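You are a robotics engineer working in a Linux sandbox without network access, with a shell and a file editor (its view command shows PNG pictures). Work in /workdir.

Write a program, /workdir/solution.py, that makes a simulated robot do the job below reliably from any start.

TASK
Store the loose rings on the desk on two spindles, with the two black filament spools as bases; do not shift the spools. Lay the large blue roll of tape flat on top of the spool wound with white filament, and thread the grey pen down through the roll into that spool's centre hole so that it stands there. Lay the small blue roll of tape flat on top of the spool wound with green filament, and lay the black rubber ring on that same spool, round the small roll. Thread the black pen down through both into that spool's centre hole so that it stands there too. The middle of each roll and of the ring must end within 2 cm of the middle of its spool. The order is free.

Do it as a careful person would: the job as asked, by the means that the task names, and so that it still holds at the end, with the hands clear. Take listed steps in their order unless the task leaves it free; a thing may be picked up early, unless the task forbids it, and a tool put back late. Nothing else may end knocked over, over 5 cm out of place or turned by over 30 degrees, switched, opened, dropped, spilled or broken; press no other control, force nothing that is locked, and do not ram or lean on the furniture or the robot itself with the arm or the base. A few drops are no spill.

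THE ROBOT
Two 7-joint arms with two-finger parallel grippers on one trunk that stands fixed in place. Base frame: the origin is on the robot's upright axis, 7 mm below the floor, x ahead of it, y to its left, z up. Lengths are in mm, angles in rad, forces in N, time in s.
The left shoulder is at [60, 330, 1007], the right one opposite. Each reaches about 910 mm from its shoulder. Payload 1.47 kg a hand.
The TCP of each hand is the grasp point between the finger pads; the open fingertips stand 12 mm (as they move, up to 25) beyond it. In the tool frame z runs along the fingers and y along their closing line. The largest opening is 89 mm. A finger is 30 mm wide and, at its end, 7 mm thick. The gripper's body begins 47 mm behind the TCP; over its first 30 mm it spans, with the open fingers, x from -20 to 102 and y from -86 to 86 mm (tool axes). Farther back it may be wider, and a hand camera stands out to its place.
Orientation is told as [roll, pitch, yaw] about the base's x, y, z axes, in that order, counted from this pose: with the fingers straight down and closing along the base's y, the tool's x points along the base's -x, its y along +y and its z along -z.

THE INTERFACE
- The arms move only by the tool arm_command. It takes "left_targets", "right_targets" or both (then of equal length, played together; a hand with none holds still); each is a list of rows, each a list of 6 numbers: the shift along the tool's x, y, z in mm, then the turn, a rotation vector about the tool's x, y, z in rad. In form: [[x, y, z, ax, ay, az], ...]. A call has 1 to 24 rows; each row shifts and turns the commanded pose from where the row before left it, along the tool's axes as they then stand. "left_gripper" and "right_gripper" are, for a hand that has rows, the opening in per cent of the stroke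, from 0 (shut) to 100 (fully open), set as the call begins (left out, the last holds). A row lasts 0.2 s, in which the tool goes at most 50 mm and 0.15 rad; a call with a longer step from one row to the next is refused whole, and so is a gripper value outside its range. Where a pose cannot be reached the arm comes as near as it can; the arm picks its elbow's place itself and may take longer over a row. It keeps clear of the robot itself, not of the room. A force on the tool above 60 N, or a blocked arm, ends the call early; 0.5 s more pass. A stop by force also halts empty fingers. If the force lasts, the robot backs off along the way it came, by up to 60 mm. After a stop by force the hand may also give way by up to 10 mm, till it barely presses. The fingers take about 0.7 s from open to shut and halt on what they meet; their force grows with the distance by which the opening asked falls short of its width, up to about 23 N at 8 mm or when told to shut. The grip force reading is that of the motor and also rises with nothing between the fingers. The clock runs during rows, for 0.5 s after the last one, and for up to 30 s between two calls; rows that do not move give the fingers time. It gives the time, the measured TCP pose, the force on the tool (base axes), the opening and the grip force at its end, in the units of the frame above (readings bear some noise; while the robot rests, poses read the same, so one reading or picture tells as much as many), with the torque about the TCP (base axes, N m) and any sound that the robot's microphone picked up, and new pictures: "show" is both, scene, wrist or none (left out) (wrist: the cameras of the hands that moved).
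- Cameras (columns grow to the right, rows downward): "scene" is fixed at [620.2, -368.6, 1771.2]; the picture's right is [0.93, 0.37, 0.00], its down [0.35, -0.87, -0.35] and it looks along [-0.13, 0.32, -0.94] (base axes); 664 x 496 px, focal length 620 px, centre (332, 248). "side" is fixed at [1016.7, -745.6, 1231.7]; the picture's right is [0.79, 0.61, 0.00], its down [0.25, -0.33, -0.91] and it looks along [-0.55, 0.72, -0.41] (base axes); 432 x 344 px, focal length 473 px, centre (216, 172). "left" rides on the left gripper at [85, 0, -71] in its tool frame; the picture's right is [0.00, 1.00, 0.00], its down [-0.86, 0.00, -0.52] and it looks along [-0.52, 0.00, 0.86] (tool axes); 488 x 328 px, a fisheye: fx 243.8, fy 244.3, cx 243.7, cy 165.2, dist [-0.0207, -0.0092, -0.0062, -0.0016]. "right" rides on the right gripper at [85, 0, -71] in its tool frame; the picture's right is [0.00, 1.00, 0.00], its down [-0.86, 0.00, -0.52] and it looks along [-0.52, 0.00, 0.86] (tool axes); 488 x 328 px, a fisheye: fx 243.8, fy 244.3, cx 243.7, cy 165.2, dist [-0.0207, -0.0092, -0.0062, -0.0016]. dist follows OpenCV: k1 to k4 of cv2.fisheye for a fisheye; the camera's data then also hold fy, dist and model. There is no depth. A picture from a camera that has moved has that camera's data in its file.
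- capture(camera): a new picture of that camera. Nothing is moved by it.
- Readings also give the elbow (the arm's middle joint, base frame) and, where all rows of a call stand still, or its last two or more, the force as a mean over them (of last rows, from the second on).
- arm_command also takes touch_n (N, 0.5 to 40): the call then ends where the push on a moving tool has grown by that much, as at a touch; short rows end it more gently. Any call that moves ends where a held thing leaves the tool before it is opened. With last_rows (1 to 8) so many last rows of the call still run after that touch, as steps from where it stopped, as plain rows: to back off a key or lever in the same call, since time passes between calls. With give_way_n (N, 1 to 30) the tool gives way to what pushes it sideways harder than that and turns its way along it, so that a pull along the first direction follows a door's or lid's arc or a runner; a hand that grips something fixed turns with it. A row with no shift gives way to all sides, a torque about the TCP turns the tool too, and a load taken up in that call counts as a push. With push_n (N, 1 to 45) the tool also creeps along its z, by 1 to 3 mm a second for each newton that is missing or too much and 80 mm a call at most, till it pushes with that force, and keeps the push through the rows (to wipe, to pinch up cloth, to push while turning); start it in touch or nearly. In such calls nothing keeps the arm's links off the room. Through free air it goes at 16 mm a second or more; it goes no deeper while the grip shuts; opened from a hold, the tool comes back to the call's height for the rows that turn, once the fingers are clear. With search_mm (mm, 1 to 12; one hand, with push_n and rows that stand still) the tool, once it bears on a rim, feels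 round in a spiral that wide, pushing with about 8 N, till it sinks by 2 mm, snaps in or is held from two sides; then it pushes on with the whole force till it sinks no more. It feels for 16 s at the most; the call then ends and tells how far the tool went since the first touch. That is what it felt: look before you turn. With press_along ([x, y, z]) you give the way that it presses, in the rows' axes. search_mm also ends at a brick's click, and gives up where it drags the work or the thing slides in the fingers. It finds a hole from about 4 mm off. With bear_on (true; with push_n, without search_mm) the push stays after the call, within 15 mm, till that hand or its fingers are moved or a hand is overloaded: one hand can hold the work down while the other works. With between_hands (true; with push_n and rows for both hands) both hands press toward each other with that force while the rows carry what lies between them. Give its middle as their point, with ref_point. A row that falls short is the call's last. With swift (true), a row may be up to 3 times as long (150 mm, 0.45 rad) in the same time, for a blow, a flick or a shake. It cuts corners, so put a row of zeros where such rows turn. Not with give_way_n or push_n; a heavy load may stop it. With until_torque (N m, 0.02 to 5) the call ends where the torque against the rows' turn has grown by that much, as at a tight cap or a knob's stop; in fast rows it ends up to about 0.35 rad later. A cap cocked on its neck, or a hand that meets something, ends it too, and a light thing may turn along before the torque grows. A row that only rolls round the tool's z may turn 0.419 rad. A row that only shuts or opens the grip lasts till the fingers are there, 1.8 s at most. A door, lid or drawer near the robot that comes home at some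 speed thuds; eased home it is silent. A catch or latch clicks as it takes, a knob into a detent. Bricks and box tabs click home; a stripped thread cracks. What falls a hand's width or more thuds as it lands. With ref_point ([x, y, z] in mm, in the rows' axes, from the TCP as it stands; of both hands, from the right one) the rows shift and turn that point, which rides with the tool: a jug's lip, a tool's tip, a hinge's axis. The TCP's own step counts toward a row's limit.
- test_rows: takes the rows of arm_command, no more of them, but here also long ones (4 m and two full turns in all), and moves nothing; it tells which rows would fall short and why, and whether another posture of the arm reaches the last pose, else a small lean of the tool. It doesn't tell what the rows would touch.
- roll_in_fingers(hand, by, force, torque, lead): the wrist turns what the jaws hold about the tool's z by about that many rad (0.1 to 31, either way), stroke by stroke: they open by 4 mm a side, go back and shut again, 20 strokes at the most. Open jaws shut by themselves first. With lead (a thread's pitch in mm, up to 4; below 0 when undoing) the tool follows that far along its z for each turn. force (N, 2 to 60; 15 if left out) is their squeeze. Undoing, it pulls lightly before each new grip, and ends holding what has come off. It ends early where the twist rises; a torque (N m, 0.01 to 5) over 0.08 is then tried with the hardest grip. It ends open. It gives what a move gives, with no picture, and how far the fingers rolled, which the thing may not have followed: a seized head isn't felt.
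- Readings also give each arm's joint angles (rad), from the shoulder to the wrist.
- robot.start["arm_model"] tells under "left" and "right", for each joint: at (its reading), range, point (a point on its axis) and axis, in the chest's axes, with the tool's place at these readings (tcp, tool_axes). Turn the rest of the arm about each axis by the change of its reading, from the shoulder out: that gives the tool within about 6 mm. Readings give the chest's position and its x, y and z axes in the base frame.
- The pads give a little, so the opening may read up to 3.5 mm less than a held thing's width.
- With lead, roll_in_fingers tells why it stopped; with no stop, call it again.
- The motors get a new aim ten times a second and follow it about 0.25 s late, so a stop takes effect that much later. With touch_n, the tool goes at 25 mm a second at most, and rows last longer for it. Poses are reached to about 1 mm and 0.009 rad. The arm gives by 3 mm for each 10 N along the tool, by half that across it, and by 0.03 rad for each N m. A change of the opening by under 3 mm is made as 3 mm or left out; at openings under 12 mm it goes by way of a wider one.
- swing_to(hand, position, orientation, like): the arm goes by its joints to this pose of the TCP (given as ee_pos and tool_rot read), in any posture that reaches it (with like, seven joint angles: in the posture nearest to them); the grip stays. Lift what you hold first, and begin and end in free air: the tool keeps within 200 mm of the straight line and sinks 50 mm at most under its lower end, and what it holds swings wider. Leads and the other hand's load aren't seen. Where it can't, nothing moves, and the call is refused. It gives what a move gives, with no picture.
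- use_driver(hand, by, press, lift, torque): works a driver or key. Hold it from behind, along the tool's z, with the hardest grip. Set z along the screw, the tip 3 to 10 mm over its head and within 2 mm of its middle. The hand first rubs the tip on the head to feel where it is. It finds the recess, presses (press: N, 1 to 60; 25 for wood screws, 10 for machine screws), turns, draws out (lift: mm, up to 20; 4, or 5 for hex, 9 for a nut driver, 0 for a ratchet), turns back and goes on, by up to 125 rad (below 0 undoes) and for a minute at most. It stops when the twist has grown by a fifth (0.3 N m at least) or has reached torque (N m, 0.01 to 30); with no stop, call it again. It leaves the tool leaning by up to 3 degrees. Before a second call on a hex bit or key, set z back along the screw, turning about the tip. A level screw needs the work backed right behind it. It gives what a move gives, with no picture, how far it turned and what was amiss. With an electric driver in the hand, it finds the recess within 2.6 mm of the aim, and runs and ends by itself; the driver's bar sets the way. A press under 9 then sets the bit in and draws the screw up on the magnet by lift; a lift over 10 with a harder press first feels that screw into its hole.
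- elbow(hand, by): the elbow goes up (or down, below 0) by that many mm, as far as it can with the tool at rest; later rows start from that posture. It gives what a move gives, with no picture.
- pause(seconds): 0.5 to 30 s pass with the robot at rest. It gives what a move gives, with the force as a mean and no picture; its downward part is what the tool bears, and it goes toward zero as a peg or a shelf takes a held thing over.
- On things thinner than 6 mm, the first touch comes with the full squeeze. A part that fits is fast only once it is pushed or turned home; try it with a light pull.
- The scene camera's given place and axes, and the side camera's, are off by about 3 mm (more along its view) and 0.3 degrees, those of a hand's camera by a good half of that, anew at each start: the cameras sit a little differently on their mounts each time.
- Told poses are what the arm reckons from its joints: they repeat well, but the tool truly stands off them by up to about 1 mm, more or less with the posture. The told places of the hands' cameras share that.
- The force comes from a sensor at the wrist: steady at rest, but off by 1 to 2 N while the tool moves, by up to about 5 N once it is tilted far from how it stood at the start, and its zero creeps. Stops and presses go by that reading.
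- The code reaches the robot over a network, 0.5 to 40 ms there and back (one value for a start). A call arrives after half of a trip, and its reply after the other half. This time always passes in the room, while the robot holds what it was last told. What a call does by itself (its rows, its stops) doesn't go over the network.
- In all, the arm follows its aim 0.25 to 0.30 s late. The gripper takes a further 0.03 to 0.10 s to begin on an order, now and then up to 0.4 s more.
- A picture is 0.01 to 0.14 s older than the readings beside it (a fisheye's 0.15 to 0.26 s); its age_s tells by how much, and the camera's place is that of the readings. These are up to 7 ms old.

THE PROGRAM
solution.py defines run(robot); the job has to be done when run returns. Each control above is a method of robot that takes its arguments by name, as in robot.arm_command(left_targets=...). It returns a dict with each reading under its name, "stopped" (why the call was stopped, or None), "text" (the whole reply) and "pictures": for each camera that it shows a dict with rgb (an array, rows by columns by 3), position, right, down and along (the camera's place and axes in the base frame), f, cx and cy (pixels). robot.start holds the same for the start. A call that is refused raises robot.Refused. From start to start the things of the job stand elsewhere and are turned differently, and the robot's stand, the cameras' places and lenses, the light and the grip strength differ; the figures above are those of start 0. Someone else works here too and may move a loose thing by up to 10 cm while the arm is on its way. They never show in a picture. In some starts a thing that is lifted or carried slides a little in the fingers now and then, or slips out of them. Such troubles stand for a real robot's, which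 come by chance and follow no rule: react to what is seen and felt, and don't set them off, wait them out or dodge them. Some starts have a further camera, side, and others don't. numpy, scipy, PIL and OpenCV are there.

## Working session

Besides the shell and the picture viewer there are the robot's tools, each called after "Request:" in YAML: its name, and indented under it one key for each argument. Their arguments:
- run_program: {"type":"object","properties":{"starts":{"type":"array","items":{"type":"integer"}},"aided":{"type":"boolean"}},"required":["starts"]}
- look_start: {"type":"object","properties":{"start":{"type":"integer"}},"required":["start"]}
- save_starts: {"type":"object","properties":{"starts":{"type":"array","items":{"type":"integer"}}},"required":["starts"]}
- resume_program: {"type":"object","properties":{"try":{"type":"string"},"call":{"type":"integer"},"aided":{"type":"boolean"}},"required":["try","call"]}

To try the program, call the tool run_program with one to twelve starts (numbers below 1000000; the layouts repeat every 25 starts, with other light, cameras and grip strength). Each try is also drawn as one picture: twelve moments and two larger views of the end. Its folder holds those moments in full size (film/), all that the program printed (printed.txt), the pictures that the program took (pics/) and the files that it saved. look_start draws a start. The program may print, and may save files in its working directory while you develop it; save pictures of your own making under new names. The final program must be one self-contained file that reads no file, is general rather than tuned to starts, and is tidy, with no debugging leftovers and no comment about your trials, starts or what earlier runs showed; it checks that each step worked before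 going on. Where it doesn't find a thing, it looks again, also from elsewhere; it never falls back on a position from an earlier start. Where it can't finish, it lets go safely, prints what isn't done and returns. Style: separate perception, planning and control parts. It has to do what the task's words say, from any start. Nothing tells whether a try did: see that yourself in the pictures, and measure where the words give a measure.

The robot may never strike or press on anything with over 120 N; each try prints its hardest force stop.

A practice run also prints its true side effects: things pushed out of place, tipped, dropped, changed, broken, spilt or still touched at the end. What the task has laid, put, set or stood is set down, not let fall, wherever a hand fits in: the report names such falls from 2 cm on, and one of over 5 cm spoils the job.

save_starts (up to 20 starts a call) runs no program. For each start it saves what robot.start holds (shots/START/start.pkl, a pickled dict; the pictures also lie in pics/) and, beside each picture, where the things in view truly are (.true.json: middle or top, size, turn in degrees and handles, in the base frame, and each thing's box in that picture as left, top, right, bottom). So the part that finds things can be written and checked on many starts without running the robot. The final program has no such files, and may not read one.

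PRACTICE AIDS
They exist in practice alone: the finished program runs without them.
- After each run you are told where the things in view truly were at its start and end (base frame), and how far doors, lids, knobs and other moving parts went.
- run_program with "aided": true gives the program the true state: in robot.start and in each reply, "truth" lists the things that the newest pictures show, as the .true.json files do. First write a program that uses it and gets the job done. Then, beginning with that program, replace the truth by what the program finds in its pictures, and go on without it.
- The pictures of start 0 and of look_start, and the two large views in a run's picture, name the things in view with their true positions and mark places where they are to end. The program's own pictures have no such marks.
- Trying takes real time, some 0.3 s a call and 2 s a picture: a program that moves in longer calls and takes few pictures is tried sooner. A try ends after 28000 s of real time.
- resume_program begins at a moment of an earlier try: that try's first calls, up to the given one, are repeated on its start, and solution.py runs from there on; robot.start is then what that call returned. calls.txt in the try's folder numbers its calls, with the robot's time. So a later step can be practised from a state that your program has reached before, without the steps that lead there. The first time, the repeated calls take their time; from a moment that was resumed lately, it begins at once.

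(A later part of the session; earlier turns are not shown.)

```bash
cd /workdir && cat src/1_perception.py
```

```text
# ======================================================================================
# Perception
# ======================================================================================

# Tones are mixes of log red, green and blue: lightness, warmth and greenness.
TONE_MIX = np.array([[1 / 3, 1 / 3, 1 / 3], [1.0, 0.0, -1.0], [-0.5, 1.0, -0.5]], np.float32)
FISHEYE_FIELD = 1.0
CORE_THICKNESS = 3.0
MAP_CELL = 2.0
FAINT, FAIR, SURE = 0.45, 0.68, 0.88


def ramp(values, low, high):
    return np.clip((values - low) / (high - low), 0.0, 1.0)


def sample(image, pixels):
    """The image's values at pixels (N x 2 or M x N x 2), zero outside it."""
    grid = pixels.reshape(-1, *pixels.shape[-2:]).astype(np.float32)
    return cv2.remap(image, grid, None, cv2.INTER_LINEAR).reshape(pixels.shape[:-1] + image.shape[2:])


class View:
    """A picture and its camera."""

    def __init__(self, picture):
        self.eye = np.array(picture["position"], float)
        self.axes = np.array([picture["right"], picture["down"], picture["along"]], float)
        self.focal = np.array([picture["f"], picture.get("fy", picture["f"])])
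        self.middle = np.array([picture["cx"], picture["cy"]])
        self.distortion = [*picture["dist"][::-1], 1.0] if picture.get("model") == "fisheye" else None
        rgb = picture["rgb"].astype(np.float32)
        self.tones = np.log(cv2.GaussianBlur(rgb, (0, 0), 0.8) + 6.0) @ TONE_MIX.T
        self.usable = self._usable_part(rgb.shape[:2])
        self.coarse_edges, self.fine_edges = (self._edge_tensor(rgb, blur) for blur in (1.8, 0.9))

    def _usable_part(self, size):
        usable = np.pad(np.ones(np.subtract(size, 4), np.float32), 2)
        if self.distortion:
            offsets = (np.moveaxis(np.indices(size)[::-1], 0, -1) - self.middle) / self.focal
            usable[np.linalg.norm(offsets, axis=-1) > np.polyval(self.distortion, FISHEYE_FIELD)] = 0.0
        return usable

    def _edge_tensor(self, rgb, blur):
        """Products of the colours' slopes (xx, xy, yy), in units of the picture's grain."""
        down, right = np.gradient(np.log(cv2.GaussianBlur(rgb, (0, 0), blur) + 40.0), axis=(0, 1))
        slopes = [slope @ (TONE_MIX.T * np.float32([1.0, 0.9, 0.6])) for slope in (right, down)]
        tensor = np.stack([(slopes[i] * slopes[j]).sum(-1) for i, j in ((0, 0), (0, 1), (1, 1))], -1)
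        grain = np.median((tensor[..., 0] + tensor[..., 2])[self.usable > 0])
        return tensor / np.float32(max(grain, (0.005 / blur) ** 2))

    def project(self, points):
        local = (points - self.eye) @ self.axes.T
        if self.distortion:
            radius = np.maximum(np.hypot(local[..., 0], local[..., 1]), 1e-6)
            angle = np.minimum(np.arctan2(radius, local[..., 2]), 1.3)
            scale = angle * np.polyval(self.distortion, angle ** 2) / radius
        else:
            scale = 1 / np.maximum(local[..., 2], 1.0)
        return local[..., :2] * scale[..., None] * self.focal + self.middle

    def shows(self, points, things=()):
        """Which points are in the picture and not hidden behind one of the things."""
        shown = sample(self.usable, self.project(points)) > 0.99
        if things:
            rays = points + np.geomspace(2.0, 170.0, 30)[:, None, None] * unit(self.eye - points)
            for thing in things:
                shown &= thing.distance(rays).min(0) > -0.6
        return shown

    def normals(self, points, directions):
        """The normals, in the picture, of lines that run through the points in these directions."""
        return unit(self.project(points + directions) - self.project(points)) @ [[0, 1], [-1, 0]]

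    def tones_at(self, points):
        return sample(self.tones, self.project(points))

    def edge_support(self, points, normals, coarse=False):
        """From 0 to 1, how clearly edges run through the points, square to the normals in the picture."""
        xx, xy, yy = np.moveaxis(sample(self.coarse_edges if coarse else self.fine_edges, self.project(points)), -1, 0)
        x, y = normals.T
        crosswise = np.maximum(xx * x * x + 2 * xy * x * y + yy * y * y, 0.0)
        strength = np.maximum(np.sqrt(crosswise) - np.sqrt(np.maximum(xx + yy - crosswise, 0.0)), 0.0)
        return strength / (strength + 5.0)


class HandCamera:
    """Makes views of a hand camera's pictures, in which the fingertips tell how it sits on its mount."""

    # The ends of a fingertip's edges: across the finger, outward from its pad, forward from its end.
    FINGERTIP_EDGES = np.array([
        [(15, 2.8, -1.7), (15, 6.2, -1.7)], [(15, 7.2, -2), (15, 7.2, -17)],
        [(15, 8, -19.5), (15, 10, -19.5)], [(15, 10.9, -22), (15, 10.9, -38)],
        [(-12, 0, -2), (12, 0, -2)], [(-14.2, 0, -4), (-14.2, 0, -30)]])

    def __init__(self):
        self.offsets = []

    def view(self, picture, tool_pose, opening):
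        view = View(picture)
        offset, support = self._offset(view, tool_pose, opening)
        if support > 0.38:
            self.offsets.append(offset)
        if self.offsets:
            view.eye += tool_pose[:3, :3] @ np.median(self.offsets, 0)
        self._leave_out_hand(view, tool_pose, opening)
        return view

    def _offset(self, view, tool_pose, opening):
        """The camera's offset from its told place, in the tool frame, and how well the picture bears it out."""
        edges = self.FINGERTIP_EDGES + [0.0, opening / 2, fingertip_reach(opening)]
        starts, ends = np.moveaxis(apply(tool_pose, np.concatenate([edges, edges * [1, -1, 1]])), 1, 0)
        points = np.concatenate(np.linspace(starts, ends, 6))
        normals = view.normals(points, np.tile(unit(ends - starts), (6, 1)))
        best = np.zeros(3)
        for step in (1.2, 0.3):
            trials = best + step * np.array(list(product(range(-5, 6), repeat=3)))
            support = view.edge_support(points - (trials @ tool_pose[:3, :3].T)[:, None], normals, step > 1).mean(1)
            best = trials[np.argmax(support - 0.0005 * (trials ** 2).sum(1))]
        return best, support.max()

    @staticmethod
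    def _leave_out_hand(view, tool_pose, opening):
        centres, radii, is_finger = hand_balls(round(opening))
        for side in (-1, 1):
            own = (side * centres[:, 1] >= 0) & (centres[:, 2] > CAMERA_PLACE[2] + 5.0)
            for part in (own & is_finger, own & (centres[:, 2] < 0.0)):
                rim = centres[part, None] + radii[part, None, None] * spokes(UP, 8)
                pixels = view.project(apply(tool_pose, rim.reshape(-1, 3)))
                cv2.fillConvexPoly(view.usable, cv2.convexHull(pixels.round().astype(np.int32)), 0.0)
        view.usable = cv2.erode(view.usable, np.ones((7, 7)))


def find_desk(view, height):
    """The desk is warmer and lighter than its surroundings, along two long edges and its free end."""
    ahead, leftward = np.meshgrid(np.arange(-200.0, 1400.0, 3.0), np.arange(-1100.0, 1100.0, 3.0), indexing="ij")
    points = np.dstack([ahead, leftward, np.full(ahead.shape, height)])
    woodiness = ndimage.gaussian_filter(view.tones_at(points) @ [0.3, 1.05, -0.7], 1.0)
    slopes = np.dstack(np.gradient(woodiness))
    steepness = np.linalg.norm(slopes, axis=-1)
    chosen = (steepness > 0.012) & ndimage.binary_erosion(view.shows(points), iterations=4)
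    places, inward = points[chosen][:, :2], slopes[chosen] / (steepness[chosen, None] + 0.015)
    offsets = np.arange(-1800.0, 1800.0, 2.0)

    def votes(normal, sign=1.0, among=True):
        weights = np.clip(sign * inward @ normal, 0.0, 1.0) ** 4 * among
        counts = np.bincount(((places @ normal - offsets[0]) / 2.0 + 0.5).astype(int), weights, len(offsets))
        return np.sqrt(ndimage.gaussian_filter1d(counts, 1.2))

    def frame(heading):
        along = np.array([np.cos(heading), np.sin(heading)])
        forward = np.array([along[1], -along[0]])
        front_votes = np.roll(ndimage.maximum_filter1d(votes(forward, -1.0), 15), -int(DESK_DEPTH / 2.0))
        sides = votes(forward) * front_votes
        back = offsets[sides.argmax()]
        inset = DESK_DEPTH / 2 - np.abs(places @ forward - back - DESK_DEPTH / 2)
        ends = votes(along, among=inset > 0)
        end = offsets[ends.argmax()]
        edge_run = (places @ along - end)[(np.abs(inset) < 12) & (np.abs(inward @ forward) > 0.6)]
        stops_there = (np.abs(edge_run - 150) < 150).sum() / ((np.abs(edge_run) < 300).sum() + 1)
        desk = Desk(np.r_[along * end + forward * back, height], np.array([[*along, 0.0], [*forward, 0.0], UP]))
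        return sides.max() * ends.max() * stops_there, desk

    rough = max(np.radians(np.arange(0.0, 360.0, 0.8)), key=lambda heading: frame(heading)[0])
    return max(map(frame, rough + np.radians(np.arange(-0.8, 0.9, 0.2))), key=lambda found: found[0])[1]


def outline(thing, eye):
    """Points on a thing's edges as they appear from the eye, and the edges' directions there."""
    shape = thing.shape
    if thing.name in PENS:
        side = unit(np.cross(thing.axis, eye - thing.centre))
        towards = np.cross(side, thing.axis)
        points = [np.linspace(thing.foot, thing.top, 36) + sign * shape.outer * side for sign in (-1, 1)]
        for end in (thing.foot, thing.top):
            bulge = -np.sign((eye - end) @ (end - thing.centre)) * 0.8 * shape.outer * towards
            points.append(end + bulge + np.linspace(-2.0, 2.0, 6)[:, None] * side)
        return np.concatenate(points), np.repeat([thing.axis, side], [72, 12], axis=0)
    outward = spokes(thing.axis, 48)
    tangents = np.cross(thing.axis, outward)
    if shape.rounding:
        core = thing.centre + outward * (shape.inner + shape.outer) / 2
        circles = [core + sign * shape.rounding * unit(np.cross(tangents, eye - core)) for sign in (-1, 1)]
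    else:
        bore = shape.inner + CORE_THICKNESS * (thing.name in ROLLS)
        circles = [thing.top + shape.outer * outward, thing.foot + shape.outer * outward, thing.top + bore * outward]
    return np.concatenate(circles), np.tile(tangents, (len(circles), 1))


def face(thing, eye):
    """Points well within a thing's outline, on the surface that is turned to the eye."""
    shape = thing.shape
    if thing.name in PENS:
        side = unit(np.cross(thing.axis, eye - thing.centre))
        return np.linspace(thing.foot, thing.top, 38)[1:-1] + shape.outer * np.cross(side, thing.axis)
    circle = spokes(thing.axis, 36) * (shape.inner + shape.outer + CORE_THICKNESS * (thing.name in ROLLS)) / 2
    if shape.rounding:
        return thing.centre + circle + shape.rounding * unit(eye - thing.centre - circle)
    return thing.top + circle


@dataclass(frozen=True)
class Sighting:
    """A thing as a picture shows it: the shares of it that are in view, that have edges, that have its colour."""
    thing: Thing
    motion: np.ndarray
    in_view: float
    edges: float
    colour: float

    @property
    def quality(self):
        return self.edges * ramp(self.colour, -0.2, 0.6) * min(1.0, self.in_view / 0.4)


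class Sight:
    """Finds and measures things in one view, telling their colours by the desk's."""

    def __init__(self, view, desk):
        self.view, self.desk = view, desk
        spots = desk.to_base(list(product(np.arange(20, 1100, 12), np.arange(20, DESK_DEPTH - 20, 12), [0])))
        wood = view.tones_at(spots)[view.shows(spots)]
        if len(wood) < 10:
            raise Setback("the desk is not in view")
        light, warmth, green = np.moveaxis(view.tones - np.median(wood[wood[:, 1] >= np.median(wood[:, 1])], 0), -1, 0)
        self.blue = ramp(-warmth, 0.6, 0.85)
        self.red = ramp(np.maximum(warmth, warmth / 2 - green), 0.2, 0.4)
        self.drab = np.maximum(ramp(-warmth, 0.15, 0.33), ramp(-light, 0.6, 1.0)) * ramp(warmth, -1.15, -0.9)
        self.unlike_wood = -warmth - 0.35 * light

    def _colour_map(self, name):
        return self.blue if name in ROLLS else self.red if name == TOY else self.drab

    def _marks(self, things, hiding):
        """What shows of the things: edge points, their normals in the picture, and points on each face."""
        view, hiding = self.view, [*things, *hiding]
        points, directions = map(np.concatenate, zip(*(outline(thing, view.eye) for thing in things)))
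        shown = view.shows(points, hiding)
        faces = [spots[view.shows(spots, hiding)] for spots in (face(thing, view.eye) for thing in things)]
        return points[shown], view.normals(points, directions)[shown], faces

    def _colour_match(self, things, faces, motions):
        matches = [sample(self._colour_map(thing.name), self.view.project(apply(motions, spots)))
                   for thing, spots in zip(things, faces) if len(spots)]
        return np.concatenate(matches, -1).mean(-1) if matches else 0.0

    def fit(self, things, shift, twist=(0.0, 0.0, 0.0), frame=None, hiding=()):
        """Moves the things as one until their outlines lie on the picture's edges.

        Shift and twist say how far off they may be along and about the frame's axes. The search
        draws motions at random, each round from the spread of the best ones of the round before.
        """
        frame = make_pose(np.eye(3), things[0].centre) if frame is None else frame
        leeway, random = np.r_[shift, twist], np.random.default_rng(0)

        def motion(steps):
            steps = steps * leeway
            return frame @ make_pose(Rotation.from_rotvec(steps[..., 3:]).as_matrix(), steps[..., :3]) @ np.linalg.inv(frame)

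        mean, trials = np.zeros(6), random.standard_normal((900, 6)) * (leeway > 0)
        for stage in range(12):
            current = motion(mean)
            moved = [thing.moved(current) for thing in things]
            points, normals, faces = self._marks(moved, hiding)
            if len(points) < 12:
                return Sighting(moved[0], current, 0.0, 0.0, 0.0)
            changes = motion(trials) @ np.linalg.inv(current)
            scores = (self.view.edge_support(apply(changes, points), normals, coarse=stage < 3).mean(-1)
                      + 0.25 * self._colour_match(moved, faces, changes) - 0.003 * (trials ** 2).sum(1))
            best = trials[np.argsort(-scores)[:20]]
            mean = best.mean(0)
            trials = np.r_[best, mean + 0.3 * random.standard_normal((200, 20)) @ (best - mean)]
        support = self.view.edge_support(points, normals)
        return Sighting(moved[0], current, len(points) / 84, ramp(support, 0.15, 0.35).mean(),
                        self._colour_match(moved, faces, np.eye(4)))

    def refit(self, things, leeway, hiding):
        """Fits things that rest where they are thought to, give or take the leeway."""
        thing = things[0]
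        if thing.is_upright_pen:
            mouth = make_pose(np.eye(3), thing.foot + thing.axis * SPOOL_SHAPE.length)
            return self.fit(things, (4.0, 4.0, 1.0), (0.15, 0.15, 0.0), mouth, hiding)
        sighting = self.fit(things, (leeway, leeway, 1.5), (0.0, 0.0, 0.008 * leeway * (thing.name in PENS)), None, hiding)
        settling = make_pose(np.eye(3), UP * (thing.centre - sighting.thing.centre))
        return replace(sighting, thing=sighting.thing.moved(settling), motion=settling @ sighting.motion)

    def search(self, name, known):
        """Sightings of what may be a thing that lies on the desk, clear of the known ones."""
        guesses = self._pen_guesses(name) if name in PENS else self._round_guesses(name)
        sightings = [self.refit([guess], 3.0, known) for guess in guesses if not any(map(guess.takes_place_of, known))]
        return [sighting for sighting in sightings if not any(map(sighting.thing.takes_place_of, known))]

    def toy(self):
        return next(iter(self._round_guesses(TOY)), None)

    def _plan_view(self, image, height):
        """The points of a level grid over the work area, the image there, and where that is known."""
        along, forward = np.meshgrid(np.arange(-90.0, WORK_AREA_LENGTH + 190.0, MAP_CELL),
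                                     np.arange(-90.0, DESK_DEPTH + 90.0, MAP_CELL), indexing="ij")
        points = self.desk.to_base(np.dstack([along, forward, np.full(along.shape, height)]))
        return points, sample(image, self.view.project(points)), self.view.shows(points)

    def _peaks(self, scores, points, count):
        """The grid cells over the work area that score highest, each higher than those round it."""
        in_area = (self.desk.inset(points) > -8.0) & (self.desk.from_base(points)[..., 0] < WORK_AREA_LENGTH + 60.0)
        scores = ndimage.gaussian_filter(scores, 0.7) * in_area
        cells = np.argwhere((scores > 0.25) & (scores == ndimage.maximum_filter(scores, 11)))
        return sorted(map(tuple, cells), key=lambda cell: -scores[cell])[:count]

    def _round_guesses(self, name, lift=0.0, count=4):
        """Places where a round thing may lie flat, at a height over the desk."""
        shape = SHAPES[name]
        widest = shape.length / 2 if name in (RING, TOY) else shape.length
        points, colour, known = self._plan_view(self._colour_map(name), lift + widest)
        steps = np.arange(-40, 41) * MAP_CELL
        radius = np.hypot(*np.meshgrid(steps, steps))
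        bore = 0.0 if name in SPOOLS else shape.inner
        body = (radius >= bore) & (radius <= shape.outer)
        margin = ~body & (radius >= bore - 10.0) & (radius <= shape.outer + 10.0)
        scores = cv2.filter2D(np.where(known, colour, 0.3).astype(np.float32), -1, body / body.sum() - 0.8 * margin / margin.sum())
        return [Thing(name, points[cell] + UP * (shape.length / 2 - widest), UP) for cell in self._peaks(scores, points, count)]

    def _pen_guesses(self, name, lift=0.0, count=8):
        """Places where a pen may lie level, at a height over the desk: stripes with wood on both sides."""
        points, image, known = self._plan_view(self.unlike_wood, lift + PEN_SHAPE.outer)
        known = ndimage.binary_erosion(known, iterations=4)
        known &= self.desk.from_base(points)[..., 1] > 6.0
        doubt = np.where(known & (self.desk.inset(points) > 8.0), 0.0, 0.25).astype(np.float32)
        cells = np.moveaxis(np.indices(image.shape)[::-1], 0, -1)
        offsets = np.moveaxis(np.indices((73, 73)) - 36, 0, -1) * MAP_CELL
        headings, scores = np.radians(np.arange(0, 180, 3)), []
        for heading in headings:
            along, side = np.array([[np.cos(heading), np.sin(heading)], [-np.sin(heading), np.cos(heading)]])
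            flanks = np.maximum(*(sample(image, cells + sign * side[::-1] * 9.0 / MAP_CELL) for sign in (-1, 1)))
            line = ramp(-np.abs(offsets @ side), -2.5, 0.0) * (np.abs(offsets @ along) < PEN_SHAPE.length / 2)
            scores.append(cv2.filter2D(np.maximum(ramp(image - flanks, 0.04, 0.28) * known, doubt), -1, line / line.sum()))
        best = headings[np.argmax(scores, 0)]
        return [Thing(name, points[cell], np.array([np.cos(best[cell]), np.sin(best[cell]), 0.0]) @ self.desk.axes)
                for cell in self._peaks(np.max(scores, 0) - 0.1, points, count)]

    def lightness(self, pen):
        """How light a pen is against the desk beside it."""
        spots = face(pen, self.view.eye)
        side = 11.0 * unit(np.cross(pen.axis, self.view.eye - pen.centre))
        beside = np.maximum(self.view.tones_at(spots + side), self.view.tones_at(spots - side))
        return float(np.percentile((self.view.tones_at(spots) - beside)[self.view.shows(spots), 0], 40))

    def greenness(self, spool):
        """How much greener than its flange a spool's winding is, on the side that faces the camera."""
        outward = spokes(UP, 120)
        outward = outward[outward @ unit((self.view.eye - spool.centre) * LEVEL) > 0.75]
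        spots = np.concatenate([spool.foot + 54.0 * outward + UP * height for height in range(6, 26, 2)])
        flange = self.view.tones_at(face(spool, self.view.eye))
        return float(np.percentile(self.view.tones_at(spots)[:, 2], 70) - np.median(flange[:, 2]))


class Tracker:
    """Keeps the world up to date with what the pictures show."""

    def __init__(self, world):
        self.world = world
        self.shades = {}

    def _accept(self, sighting):
        """Notes a sighting if it is good enough; less is asked of dark things on a black spool."""
        dark_on_dark = sighting.thing.name not in ROLLS and self.world.base_under(sighting.thing)
        if sighting.quality < (FAINT if dark_on_dark else FAIR):
            return False
        self.world.note(sighting.thing)
        return True

    def confirm(self, sight, name, leeway=8.0):
        """Measures a thing where it is thought to be. Tells whether it is there."""
        return self._accept(sight.refit([self.world.things[name]], leeway, self.world.others(name)))

    def confirm_stack(self, sight, spool, held=()):
        """Measures a spool with the rings on it. As these hide it, a small shift counts only if it is bare."""
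        stack = [thing for thing in self.world.stack(spool) if thing.name not in PENS]
        sighting = sight.refit(stack, 4.0, [*self.world.others(*(thing.name for thing in stack)), *held])
        if sighting.quality > FAIR and (len(stack) == 1 or level_distance(sighting.thing.centre, stack[0].centre) > 7.0):
            for thing in stack:
                self.world.note(thing.moved(sighting.motion))
        return sighting

    def confirm_neighbours(self, sight, name):
        """Measures the loose things that lie near a thing."""
        centre = self.world.things[name].centre
        for thing in self.world.others(name, TOY, *SPOOLS):
            if thing.distance(centre) < 130.0 and not self.world.is_stored(thing.name):
                self.confirm(sight, thing.name, 5.0)

    def locate(self, sight, name):
        """Finds a thing, where it was or elsewhere in view. Tells whether it did."""
        known = self.world.others(name)
        sightings = [sight.refit([self.world.things[name]], 6.0, known)] if name in self.world.things else []
        if not sightings or sightings[0].quality < SURE:
            sightings += sight.search(name, known)
        best = max(sightings, key=lambda sighting: sighting.quality, default=None)
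        if best is None or not self._accept(best):
            return False
        if name in PENS and not any(thing.is_upright_pen for thing in self.world.others()):
            self._tell_apart(name, sight.lightness(best.thing), BLACK_PEN, GREY_PEN)
        return True

    def _tell_apart(self, name, shade, lesser, greater):
        """Notes the shade of one of two like things, and swaps their names where the shades say so."""
        shades, things = self.shades, self.world.things
        shades[name] = shade
        if shades.get(lesser, -np.inf) > shades.get(greater, np.inf):
            shades[lesser], shades[greater] = shades[greater], shades[lesser]
            things[lesser], things[greater] = replace(things[greater], name=lesser), replace(things[lesser], name=greater)

    def identify_spools(self, sights):
        """Takes the desk's height and the filaments' colours from a slanting sight of each spool."""
        rough = [self.world.things[name] for name in SPOOLS]
        sightings = [sight.fit([spool], (6.0, 6.0, 6.0), hiding=self.world.others(spool.name))
                     for sight, spool in zip(sights, rough)]
        if min(sighting.quality for sighting in sightings) < FAIR:
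            raise Setback("the spools are not where they seemed to be")
        spools = [sighting.thing for sighting in sightings]
        shades = [sight.greenness(spool) for sight, spool in zip(sights, spools)]
        if np.ptp(shades) < 0.12:
            raise Setback("the spools look alike from here")
        self.world.set_desk_height(np.mean([spool.foot[2] for spool in spools]))
        for name, index in zip((WHITE_SPOOL, GREEN_SPOOL), np.argsort(shades)):
            self.shades[name] = shades[index]
            self.world.note(Thing(name, spools[index].centre * LEVEL + self.world.things[name].centre * UP, UP))

    def seat(self, sight, held, tool_pose):
        """How a held thing sits in the fingers now, in the tool frame; the same one unless it clearly moved."""
        twist = (0.0, 0.1, 0.0) if held.name in PENS else (0.03, 0.05, 0.03)
        sighting = sight.fit([held.moved(tool_pose)], (2.0, 1.5, 2.0), twist, tool_pose, self.world.others(held.name))
        seen = sighting.thing.moved(np.linalg.inv(tool_pose))
        if sighting.quality < FAINT or angle_between(seen.axis, held.axis) > 0.3:
            raise Slip(f"the {held.name} is askew in the fingers")
        squashing = 5.0 * (held.name == RING)
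        return seen if np.linalg.norm(seen.foot - held.foot) > 4.5 + squashing else held
```

```bash
cd /workdir && cat src/2_planning.py
```

```text
# ======================================================================================
# Planning
# ======================================================================================

JOINT_MARGIN = 0.08
LEAST_ELBOW_BEND = 0.62
LEAST_WRIST_BEND = 0.3
BASE_BALLS, LINK_BALLS = 3, 11
TRAVEL_MARGIN = 25.0
CARRY_MARGIN = 12.0
WORK_MARGIN = 2.5
APPROACH_HEIGHT = 35.0
LOOK_DISTANCE = 85.0
CAMERA_FREE_SIGHT = 0.35
PEN_LIFT = 10.0
PEN_SWAY = 0.2
# The ring is set down a little towards the hand, so that it rests firmly as the fingers open.
RING_OFFSET = 6.0


@dataclass(frozen=True)
class Grip:
    """A thing's width, the openings before, while and after it is held, and the fingertips' height over its foot."""
    width: float
    before: tuple
    during: float
    after: float
    floor_gap: float


PEN_GRIP = Grip(9.2, (28.0, 20.0), 8.0, 26.0, 0.7)
GRIPS = {RING: Grip(20.0, (42.0, 29.0), 10.0, 30.0, 1.5), LARGE_ROLL: Grip(18.0, (42.0, 30.0), 10.0, 32.0, 5.0),
         SMALL_ROLL: Grip(62.0, (84.0, 72.0), 54.0, 72.0, 6.0), GREY_PEN: PEN_GRIP, BLACK_PEN: PEN_GRIP}


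class Kinematics:
    """The geometry of one arm; every method takes a stack of postures or poses."""

    def __init__(self, model, chest):
        self.at = np.array(model["at"])
        self.points = np.array(model["point"]) + chest
        self.axes = unit(np.array(model["axis"]))
        tool_axes = Rotation.from_matrix(np.array(model["tool_axes"]).T).as_matrix()
        self.tool = make_pose(tool_axes, np.array(model["tcp"]) + chest)
        self.low, self.high = (np.array(model["range"]) + [JOINT_MARGIN, -JOINT_MARGIN]).T
        self.low[3], self.low[5] = LEAST_ELBOW_BEND, LEAST_WRIST_BEND
        self.shoulder = self.points[0]
        drawn_in = make_pose(turn(UP, np.pi) @ FINGERS_DOWN, self.shoulder + [265.0, 0.0, 70.0])
        self.fold = self.solve(drawn_in[None])[0][0, 1:6]

    def folded(self, heading, roll):
        """The posture with the hand drawn in, high and pointing down, at these angles of the outer joints."""
        return np.r_[heading, self.fold, roll]

    def forward(self, joints):
        """The tool's poses, and a point on each joint's axis and that axis."""
        rotation, offset = np.tile(np.eye(3), (len(joints), 1, 1)), np.zeros((len(joints), 3))
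        points, axes = [], []
        for point, axis, angle in zip(self.points, self.axes, (joints - self.at).T):
            points.append(rotation @ point + offset)
            axes.append(rotation @ axis)
            rotation = rotation @ turn(axis, angle)
            offset = points[-1] - rotation @ point
        return make_pose(rotation, offset) @ self.tool, np.stack(points, 1), np.stack(axes, 1)

    def pose(self, posture):
        return self.forward(posture[None])[0][0]

    def _step(self, joints, goals, damping, locked=()):
        """The least joint motion towards the goals, and how far off these are (m and rad)."""
        poses, points, axes = self.forward(joints)
        spin = goals[:, :3, :3] @ np.swapaxes(poses[:, :3, :3], 1, 2)
        error = np.c_[(goals[:, :3, 3] - poses[:, :3, 3]) / 1000, Rotation.from_matrix(spin).as_rotvec()]
        effect = np.concatenate([np.cross(axes, poses[:, None, :3, 3] - points) / 1000, axes], 2)
        effect[:, list(locked)] = 0.0
        normal = np.swapaxes(effect, 1, 2) @ effect + damping * np.eye(6)
        return (effect @ np.linalg.solve(normal, error[..., None]))[..., 0], np.linalg.norm(error, axis=1)

    def slack(self, joints):
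        """How far postures are from the nearest joint limit."""
        return np.minimum(joints - self.low, self.high - joints).min(-1)

    def solve(self, goals, swivel=0.0):
        """Elbow-up postures for the poses, and which of them are usable."""
        reach = goals[:, :3, 3] - 250.0 * goals[:, :3, 2] - self.shoulder
        joints = np.tile([0.0, 0.3, swivel, 1.7, 0.0, 1.15, 0.0], (len(goals), 1))
        joints[:, 0] = np.arctan2(reach[:, 1], reach[:, 0]) * np.sign(self.axes[0, 2])
        poses, _, axes = self.forward(joints)
        have, want = poses[:, :3, 1], goals[:, :3, 1]
        joints[:, 6] = np.arctan2((np.cross(have, want) * axes[:, 6]).sum(1), (have * want).sum(1))
        for damping in np.geomspace(1e-2, 1e-6, 18):
            step, error = self._step(joints, goals, damping, locked=[2])
            joints += step / np.maximum(1.0, np.abs(step).max(1, keepdims=True) / 0.4)
        joints = (joints + np.pi) % (2 * np.pi) - np.pi
        return joints, (error < 5e-4) & (self.slack(joints) > 0)

    def follow(self, posture, waypoints, pivot=TCP):
        """The postures that the arm takes on straight lines through the poses; None if it cannot."""
        track, start = [posture], self.pose(posture)
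        least_slack = min(0.0, self.slack(posture)) - 0.02
        for waypoint in waypoints:
            for goal in straight_line(start, waypoint, 14.0, 0.07, pivot):
                joints = track[-1][None]
                for _ in range(2):
                    step, error = self._step(joints, goal[None], 1e-6)
                    joints = joints + step
                jump = np.abs(joints[0] - track[-1]).max()
                if error[0] > 0.02 or jump > 0.3 or self.slack(joints[0]) < least_slack:
                    return None
                track.append(joints[0])
            start = waypoint
        return np.array(track)

    def balls(self, joints):
        """The tool's poses, and centres and radii of balls that enclose the links, from the base on."""
        poses, points, _ = self.forward(joints)
        shoulder, elbow, wrist = points[:, 1], points[:, 3], points[:, 5]
        centres = np.concatenate([np.linspace(shoulder - UP * 200.0, shoulder - UP * 100.0, 2, axis=1),
                                  np.linspace(shoulder, elbow, 4, axis=1),
                                  np.linspace(elbow, wrist, 6, axis=1)[:, 1:]], 1)
        return poses, centres, np.full(centres.shape[1], 85.0)


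def pinch_pose(point, closing, down, lean, depth, width):
    """The pose whose pads meet at a point, the fingertips reaching depth below it.

    The hand leans about its closing line; a lean above zero raises the camera's side.
    """
    ahead, slant = np.cross(closing, down), max(abs(lean), 1e-6)
    rotation = np.c_[ahead, closing, down] @ turn((0.0, 1.0, 0.0), lean)
    behind = depth * np.tan(slant)
    before = min(depth / np.tan(slant), FINGER_WIDTH / np.cos(slant) - behind)
    side = 1.0 if lean >= 0 else -1.0
    corner = point + down * depth - side * ahead * (before - behind) / 2
    return make_pose(rotation, corner - rotation @ [-side * FINGER_WIDTH / 2, 0.0, fingertip_reach(width)])


def way_out(pose, rise=APPROACH_HEIGHT):
    """The poses just over a work pose and farther back, from where the hand camera sees the work."""
    above = shifted(pose, UP * rise)
    return above, shifted(above, -LOOK_DISTANCE * pose[..., :3, 2])


@dataclass(frozen=True, eq=False)
class Grasp:
    """A way to take a thing; hand and posture (at the look pose) are filled in by the planner."""
    thing: Thing
    pose: np.ndarray
    opening: float
    cost: float
    hand: str = None
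    posture: np.ndarray = None

    @property
    def held(self):
        """The thing in the tool frame."""
        return self.thing.moved(np.linalg.inv(self.pose))


def ring_grasps(thing):
    """Grasps by the wall, or right across a thing that fits between the fingers."""
    shape, grip = thing.shape, GRIPS[thing.name]
    radius = 0.0 if 2 * shape.outer < FULL_OPENING else (shape.inner + shape.outer) / 2
    depth = shape.length / 2 - grip.floor_gap
    leans = np.radians([0, 10, -10, 20, -20, 28, 35, 42])
    for spoke, side, lean in product(spokes(thing.axis, 24), (1, -1) if radius else (1,), leans):
        pose = pinch_pose(thing.centre + radius * spoke, side * spoke, -thing.axis, lean, depth, grip.width)
        for rank, opening in enumerate(grip.before):
            yield Grasp(thing, pose, opening, 3.0 * abs(lean) + 4.0 * lean ** 2 + 1.5 * rank)


def pen_grasps(pen, leans, offsets):
    """Grasps at offsets from the middle towards either end, with the hand leaning over that end."""
    depth = pen.shape.outer - PEN_GRIP.floor_gap
    for sign, (lean_rank, lean), (offset_rank, offset) in product((1, -1), enumerate(leans), enumerate(offsets)):
        axis = sign * pen.axis
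        down = -unit(UP - axis * axis[2])
        pose = pinch_pose(pen.centre + offset * axis, np.cross(axis, down), down, lean, depth, PEN_GRIP.width)
        for rank, opening in enumerate(PEN_GRIP.before):
            yield Grasp(replace(pen, axis=axis), pose, opening, 0.4 * lean_rank + 0.4 * offset_rank + 1.5 * rank)


def grasps_for(thing, goal):
    """The ways to take a thing to its goal. A pen that is to stand is taken near its head, at a slant."""
    if thing.name not in PENS:
        return list(ring_grasps(thing))
    if goal.is_upright_pen:
        return list(pen_grasps(thing, np.radians([45, 38, 52, 30, 22]), (42.0, 30.0, 52.0)))
    return list(pen_grasps(thing, np.radians([0, 15, -15, 30, 45]), (0.0, 20.0, -20.0, 40.0, -40.0)))


def set_down_pose(held, goal, rotation):
    """The tool pose, turned as little as possible from a rotation, that brings a held thing to its goal."""
    rotation = least_turn(rotation @ held.axis, goal.axis) @ rotation
    offset = rotation @ held.centre
    return make_pose(rotation, goal.centre - offset - RING_OFFSET * unit(offset * LEVEL) * (held.name == RING))


def set_down_poses(held, goal):
    """The tool poses that bring a held thing to its goal, turned every way about the vertical that serves."""
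    if goal.tilt < 1.0:
        pose, headings = set_down_pose(held, goal, FINGERS_DOWN), np.radians(np.arange(0, 360, 10))
    else:
        pose = set_down_pose(held, replace(goal, axis=np.array([1.0, 0.0, 0.0])), FINGERS_DOWN)
        headings = np.arctan2(goal.axis[1], goal.axis[0]) + np.array([0.0, np.pi])
    return make_pose(turn(UP, headings), goal.centre) @ shifted(pose, -goal.centre)


def likeness(poses, pose):
    """From 0 to 1, how near poses are to another one."""
    difference = (poses - pose)[:, :3] / [1.0, 1.0, 1.0, 60.0]
    return np.exp(-(difference ** 2).sum((1, 2)))


def crowding(clearance):
    """The cost of passing close to something."""
    return 4.0 * np.clip(1 - clearance / 22.0, 0.0, None) ** 2


class Planner:
    """Chooses grasps, set-down poses and ways that are in reach and clear of everything known."""

    def __init__(self, world, arms, scene_eye):
        self.world, self.arms, self.scene_eye = world, arms, scene_eye
        self.parking_headings = {hand: self._parking_heading(hand) for hand in HANDS}
        self.failed = []

    def gaps(self, centres, radii, ignore=(), may_touch_desk=False):
        """For each set of balls, its distance from each obstacle."""
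        local = self.world.desk.from_base(centres)
        distances = [np.where(may_touch_desk, np.inf, local[..., 2])]
        sway = PEN_SWAY * np.clip(local[..., 2], 0.0, PEN_SHAPE.length)
        distances += [thing.distance(centres) - sway * thing.is_upright_pen for thing in self.world.others(*ignore)]
        for low, high in KEEP_OUT.values():
            outside = np.maximum(np.subtract(low, local), np.subtract(local, high))
            distances.append(np.maximum(np.maximum(outside[..., 0], outside[..., 1]), outside[..., 2]))
        return np.stack([(distance - radii).min(-1) for distance in distances], -1)

    def hand_clearance(self, poses, opening, ignore):
        """The hand's clearance at work, where the fingers are meant to come down to the desk."""
        centres, radii, is_finger = hand_balls(opening)
        return self.gaps(apply(poses, centres), radii, ignore, is_finger).min(-1)

    def _body(self, hand, track, opening):
        poses, centres, radii = self.arms[hand].kinematics.balls(track)
        hand_centres, hand_radii, _ = hand_balls(round(opening))
        return np.concatenate([centres, apply(poses, hand_centres)], 1), np.r_[radii, hand_radii]

    def track_gaps(self, hand, track, opening, other_posture, ignore=()):
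        """For each posture, the arm's distance from each obstacle and the other arm, and the hand's from its own base."""
        centres, radii = self._body(hand, track, opening)
        other_centres, other_radii = self._body(other_hand(hand), other_posture[None], FULL_OPENING)
        robot = [[(cdist(own, other_centres[0]) - other_radii - radii[:, None]).min(),
                  (cdist(own[LINK_BALLS:], own[:BASE_BALLS]) - radii[:BASE_BALLS] - radii[LINK_BALLS:, None]).min()]
                 for own in centres]
        return np.c_[self.gaps(centres[:, BASE_BALLS:], radii[BASE_BALLS:], ignore), robot]

    @staticmethod
    def keeps_clear(gaps, margin):
        """Whether a way keeps the margin, or at least the distance that its two ends have."""
        return bool((gaps >= np.minimum(margin, np.minimum(gaps[0], gaps[-1]) - 1.5)).all())

    def route(self, hand, goal, opening):
        """Postures through which the empty arm can swing to a posture."""
        start, other_posture = self.arms[hand].posture, self.arms[other_hand(hand)].posture
        folded = self.arms[hand].kinematics.folded

        def drawn_in(posture, share):
            return posture + share * (folded(posture[0], posture[6]) - posture)

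        detours = [[], [drawn_in((start + goal) / 2, 0.4)], [drawn_in(start, 0.5)], [drawn_in(goal, 0.5)]]
        detours += [[drawn_in(start, share), drawn_in(goal, share)] for share in (0.5, 1.0)]
        ahead = [folded(0.0, posture[6]) for posture in (start, goal)]
        detours += [ahead, [drawn_in(start, 1.0), *ahead, drawn_in(goal, 1.0)]]
        for margin, detour in product((TRAVEL_MARGIN, CARRY_MARGIN), detours):
            stops = [start, *detour, goal]
            legs = [np.linspace(a, b, 3 + int(np.abs((b - a) * [4, 4, 3, 3, 2, 2, 1]).max() / 0.15))
                    for a, b in zip(stops, stops[1:])]
            if self.keeps_clear(self.track_gaps(hand, np.concatenate(legs), opening, other_posture), margin):
                return stops[1:]
        raise Setback(f"the {hand} arm has no clear way")

    def parking(self, hand):
        return self.arms[hand].kinematics.folded(self.parking_headings[hand], self.arms[hand].posture[6])

    def _parking_heading(self, hand):
        """The heading to which the folded arm can turn to be off the work area and out of the scene camera's sight."""
        headings, rolls = np.linspace(0.3, -1.7, 21), np.linspace(-2.4, 2.4, 4)
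        postures = np.array([self.arms[hand].kinematics.folded(*pair) for pair in product(headings, rolls)])
        centres, radii = self._body(hand, postures, FULL_OPENING)
        centres, radii = centres[:, BASE_BALLS:].reshape(len(headings), -1, 3), np.tile(radii[BASE_BALLS:], len(rolls))
        area = self.world.desk.to_base(list(product(np.linspace(0, WORK_AREA_LENGTH, 6),
                                                    np.linspace(0, DESK_DEPTH, 6), [0.0])))
        sight = np.concatenate([*np.linspace(area, self.scene_eye, 12), area + UP * 350.0])
        aside = np.array([(cdist(body, sight).min(1) - radii).min() for body in centres])
        room = np.minimum.accumulate(self.gaps(centres, radii).min(1))
        return headings[np.argmax(np.minimum(aside, 130.0) + 3 * np.minimum(room, 50.0) - 1000.0 * (room < TRAVEL_MARGIN)
                                  - 20 * np.abs(headings))]

    def viewpoints(self, point, hands, slant, distance):
        """Pairs of hand and posture, the nearest first, whose camera looks at a point at a slant."""
        options = []
        for hand in hands:
            arm = self.arms[hand]
            rotations = (turn(UP, np.radians(np.arange(0, 360, 15))) @ FINGERS_DOWN
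                         @ turn((0.0, 1.0, 0.0), CAMERA_FREE_SIGHT - slant))
            sight = np.array([-np.sin(CAMERA_FREE_SIGHT), 0.0, np.cos(CAMERA_FREE_SIGHT)])
            postures, usable = arm.kinematics.solve(
                make_pose(rotations, point - rotations @ (CAMERA_PLACE + distance * sight)))
            if usable.any():
                postures = postures[usable]
                room = self.track_gaps(hand, postures, FULL_OPENING, self.parking(other_hand(hand))).min(1)
                options += [(np.abs(posture - arm.posture).sum(), hand, posture)
                            for posture in postures[room > TRAVEL_MARGIN]]
        return [option[1:] for option in sorted(options, key=lambda option: option[0])]

    def grasp(self, thing, goal):
        """The best grasp from which the same hand can bring the thing to the goal, or None."""
        grasps = grasps_for(thing, goal)
        poses = np.array([grasp.pose for grasp in grasps])
        options = []
        for hand, swivel in product(HANDS, (0.0, 0.5, -0.5) if thing.name in PENS else (0.0,)):
            arm = self.arms[hand]
            at_work, work_usable = arm.kinematics.solve(poses, swivel)
            at_look, look_usable = arm.kinematics.solve(way_out(poses)[1], swivel)
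            strain = 4.0 * np.clip(0.35 - arm.kinematics.slack(at_work), 0.0, None) + abs(swivel)
            strain += 0.08 * np.abs(at_look - arm.posture).sum(1)
            strain += sum(3.0 * likeness(poses, failed.pose) for failed in self.failed if failed.hand == hand)
            options += [replace(grasps[i], hand=hand, posture=at_look[i], cost=grasps[i].cost + strain[i])
                        for i in np.flatnonzero(work_usable & look_usable)]
        best = None
        for option in sorted(options, key=lambda grasp: grasp.cost):
            bound = best.cost if best else np.inf
            if option.cost >= bound:
                break
            clearance = self._approach_clearance(option)
            cost = option.cost + crowding(clearance)
            if cost >= bound or clearance < WORK_MARGIN:
                continue
            cost += min((extra for extra, _ in self._set_downs(option.hand, option.held, goal, option.posture)),
                        default=np.inf)
            if cost < bound and self._works_out(option, goal):
                best = replace(option, cost=cost)
        return best

    def adjusted(self, grasp, goal):
        """The grasp, moved to where its thing is now seen; None if that is far or does not work out."""
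        before, now = grasp.thing, self.world.things[grasp.thing.name]
        if np.linalg.norm(now.centre - before.centre) > 20.0 or abs(now.axis @ before.axis) < 0.98:
            return None
        rotation = least_turn(before.axis, now.axis)
        motion = make_pose(rotation, now.centre - rotation @ before.centre)
        grasp = replace(grasp, thing=before.moved(motion), pose=motion @ grasp.pose,
                        posture=self.arms[grasp.hand].posture)
        return grasp if self._approach_clearance(grasp) > 0.5 and self._works_out(grasp, goal) else None

    def relay(self, thing, goal):
        """A grasp and a free place on the desk from which the thing can then be taken to its goal, or None."""
        desk = self.world.desk
        spots = desk.to_base(list(product(np.arange(60.0, WORK_AREA_LENGTH - 50.0, 40.0),
                                          np.arange(130.0, DESK_DEPTH - 50.0, 40.0), [0.0])))
        if thing.name in PENS:
            places = [Thing(thing.name, spot + UP * PEN_SHAPE.outer, axis) for spot, axis in product(spots, spokes(UP, 8)[:4])]
        else:
            places = [Thing(thing.name, spot + UP * thing.shape.length / 2, UP) for spot in spots]
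        room = np.array([min(self.gaps(*place.balls(), [thing.name], True).min(), desk.inset(place.balls()[0]).min() + 20.0)
                         for place in places])
        detour = np.array([np.linalg.norm(place.centre - thing.centre) for place in places])
        for index in np.argsort(0.2 * detour - np.minimum(room, 50.0))[:60]:
            grasp = room[index] > 20.0 and self.grasp(places[index], goal) and self.grasp(thing, places[index])
            if grasp:
                return grasp, places[index]
        return None

    def _approach_clearance(self, grasp):
        above, look = way_out(grasp.pose)
        ignore = [grasp.thing.name, *(name for name in SPOOLS if grasp.thing.rests_on(self.world.things[name]))]
        poses = np.concatenate([straight_line(look, above, 30.0, 1.0), straight_line(above, grasp.pose, 12.0, 1.0)])
        return self.hand_clearance(poses, grasp.opening, ignore).min()

    def _works_out(self, grasp, goal):
        track = self.arms[grasp.hand].kinematics.follow(grasp.posture, [way_out(grasp.pose)[0], grasp.pose])
        return (track is not None and self._links_clear(grasp.hand, track)
                and self.carry(grasp.hand, track[-1], grasp.held, goal) is not None)

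    def _links_clear(self, hand, track):
        """Whether the links are clear of the room, and the whole arm of the robot."""
        _, centres, radii = self.arms[hand].kinematics.balls(track)
        return (self.gaps(centres[:, BASE_BALLS:], radii[BASE_BALLS:]).min() > 0.0
                and self.track_gaps(hand, track, FULL_OPENING, self.parking(other_hand(hand)))[:, -2:].min() > CARRY_MARGIN)

    def _set_downs(self, hand, held, goal, posture):
        """Pairs of cost and tool pose for setting a held thing down, the best first."""
        kinematics = self.arms[hand].kinematics
        poses = set_down_poses(held, goal)
        postures, usable = kinematics.solve(poses)
        if not usable.any():
            return []
        poses, postures = poses[usable], postures[usable]
        clearance = self.hand_clearance(poses, GRIPS[held.name].after, (held.name, BASE_OF[held.name]))
        costs = (crowding(clearance) - crowding(clearance.max()) + 0.15 * np.abs(postures - posture).sum(1)
                 + 4.0 * np.clip(0.35 - kinematics.slack(postures), 0.0, None))
        return [(costs[i], poses[i]) for i in np.argsort(costs) if clearance[i] > WORK_MARGIN]

    def hover_height(self, goal):
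        """How far over its goal a thing is clear of what is stacked there."""
        tops = [thing.top[2] for thing in self.world.others(goal.name, *PENS)
                if level_distance(thing.centre, goal.centre) < SPOOL_SHAPE.outer]
        return max([goal.foot[2], *tops]) - goal.foot[2] + CARRY_MARGIN + 8.0

    def carry(self, hand, posture, held, goal):
        """Poses that take a held thing's foot on straight lines to just over its goal; or None."""
        kinematics, other_posture = self.arms[hand].kinematics, self.parking(other_hand(hand))
        start, (centres, radii) = kinematics.pose(posture), held.balls()
        for _, final in self._set_downs(hand, held, goal, posture)[:6]:
            for way in self._ways(start, shifted(final, UP * self.hover_height(goal)), held, goal):
                track = kinematics.follow(posture, way, held.foot)
                if track is None:
                    break
                gaps = np.c_[self.track_gaps(hand, track, GRIPS[held.name].width, other_posture, [held.name]),
                             self.gaps(apply(kinematics.forward(track)[0], centres), radii, [held.name])]
                if self.keeps_clear(gaps, CARRY_MARGIN):
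                    ending = kinematics.follow(track[-1], [final, *way_out(final)])
                    if ending is not None and self._links_clear(hand, ending):
                        return way
                    break
        return None

    def _ways(self, start, hover, held, goal):
        """Ways to carry a thing, the lowest first. A pen is set upright with its foot close over the desk."""
        rise = max(held.moved(hover).foot[2] - held.moved(start).foot[2], 0.0)
        if goal.is_upright_pen:
            lifted = shifted(start, UP * PEN_LIFT)
            foot = held.moved(lifted).foot
            for spot in (self._roomy_spot(foot, held.name), foot):
                upright = shifted(hover, spot - held.moved(hover).foot)
                yield [lifted, upright, shifted(upright, UP * (rise - PEN_LIFT)), hover]
        for share in (0.3, 0.6, 1.0):
            yield [shifted(start, UP * share * rise), hover]
        for extra in (30.0, 110.0):
            yield [shifted(start, UP * (rise + extra)), shifted(hover, UP * extra), hover]

    def _roomy_spot(self, near, name):
        """A point level with and close to another that is well away from all things and the desk's edges."""
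        spots = near + np.concatenate([radius * spokes(UP, 16) for radius in range(0, 141, 20)])
        room = np.minimum(self.gaps(spots[:, None], np.zeros(1), [name], True).min(-1), self.world.desk.inset(spots))
        return spots[np.argmax(np.minimum(room, 80.0) - 0.3 * level_distance(spots, near))]


def other_hand(hand):
    return HANDS[1 - HANDS.index(hand)]
```

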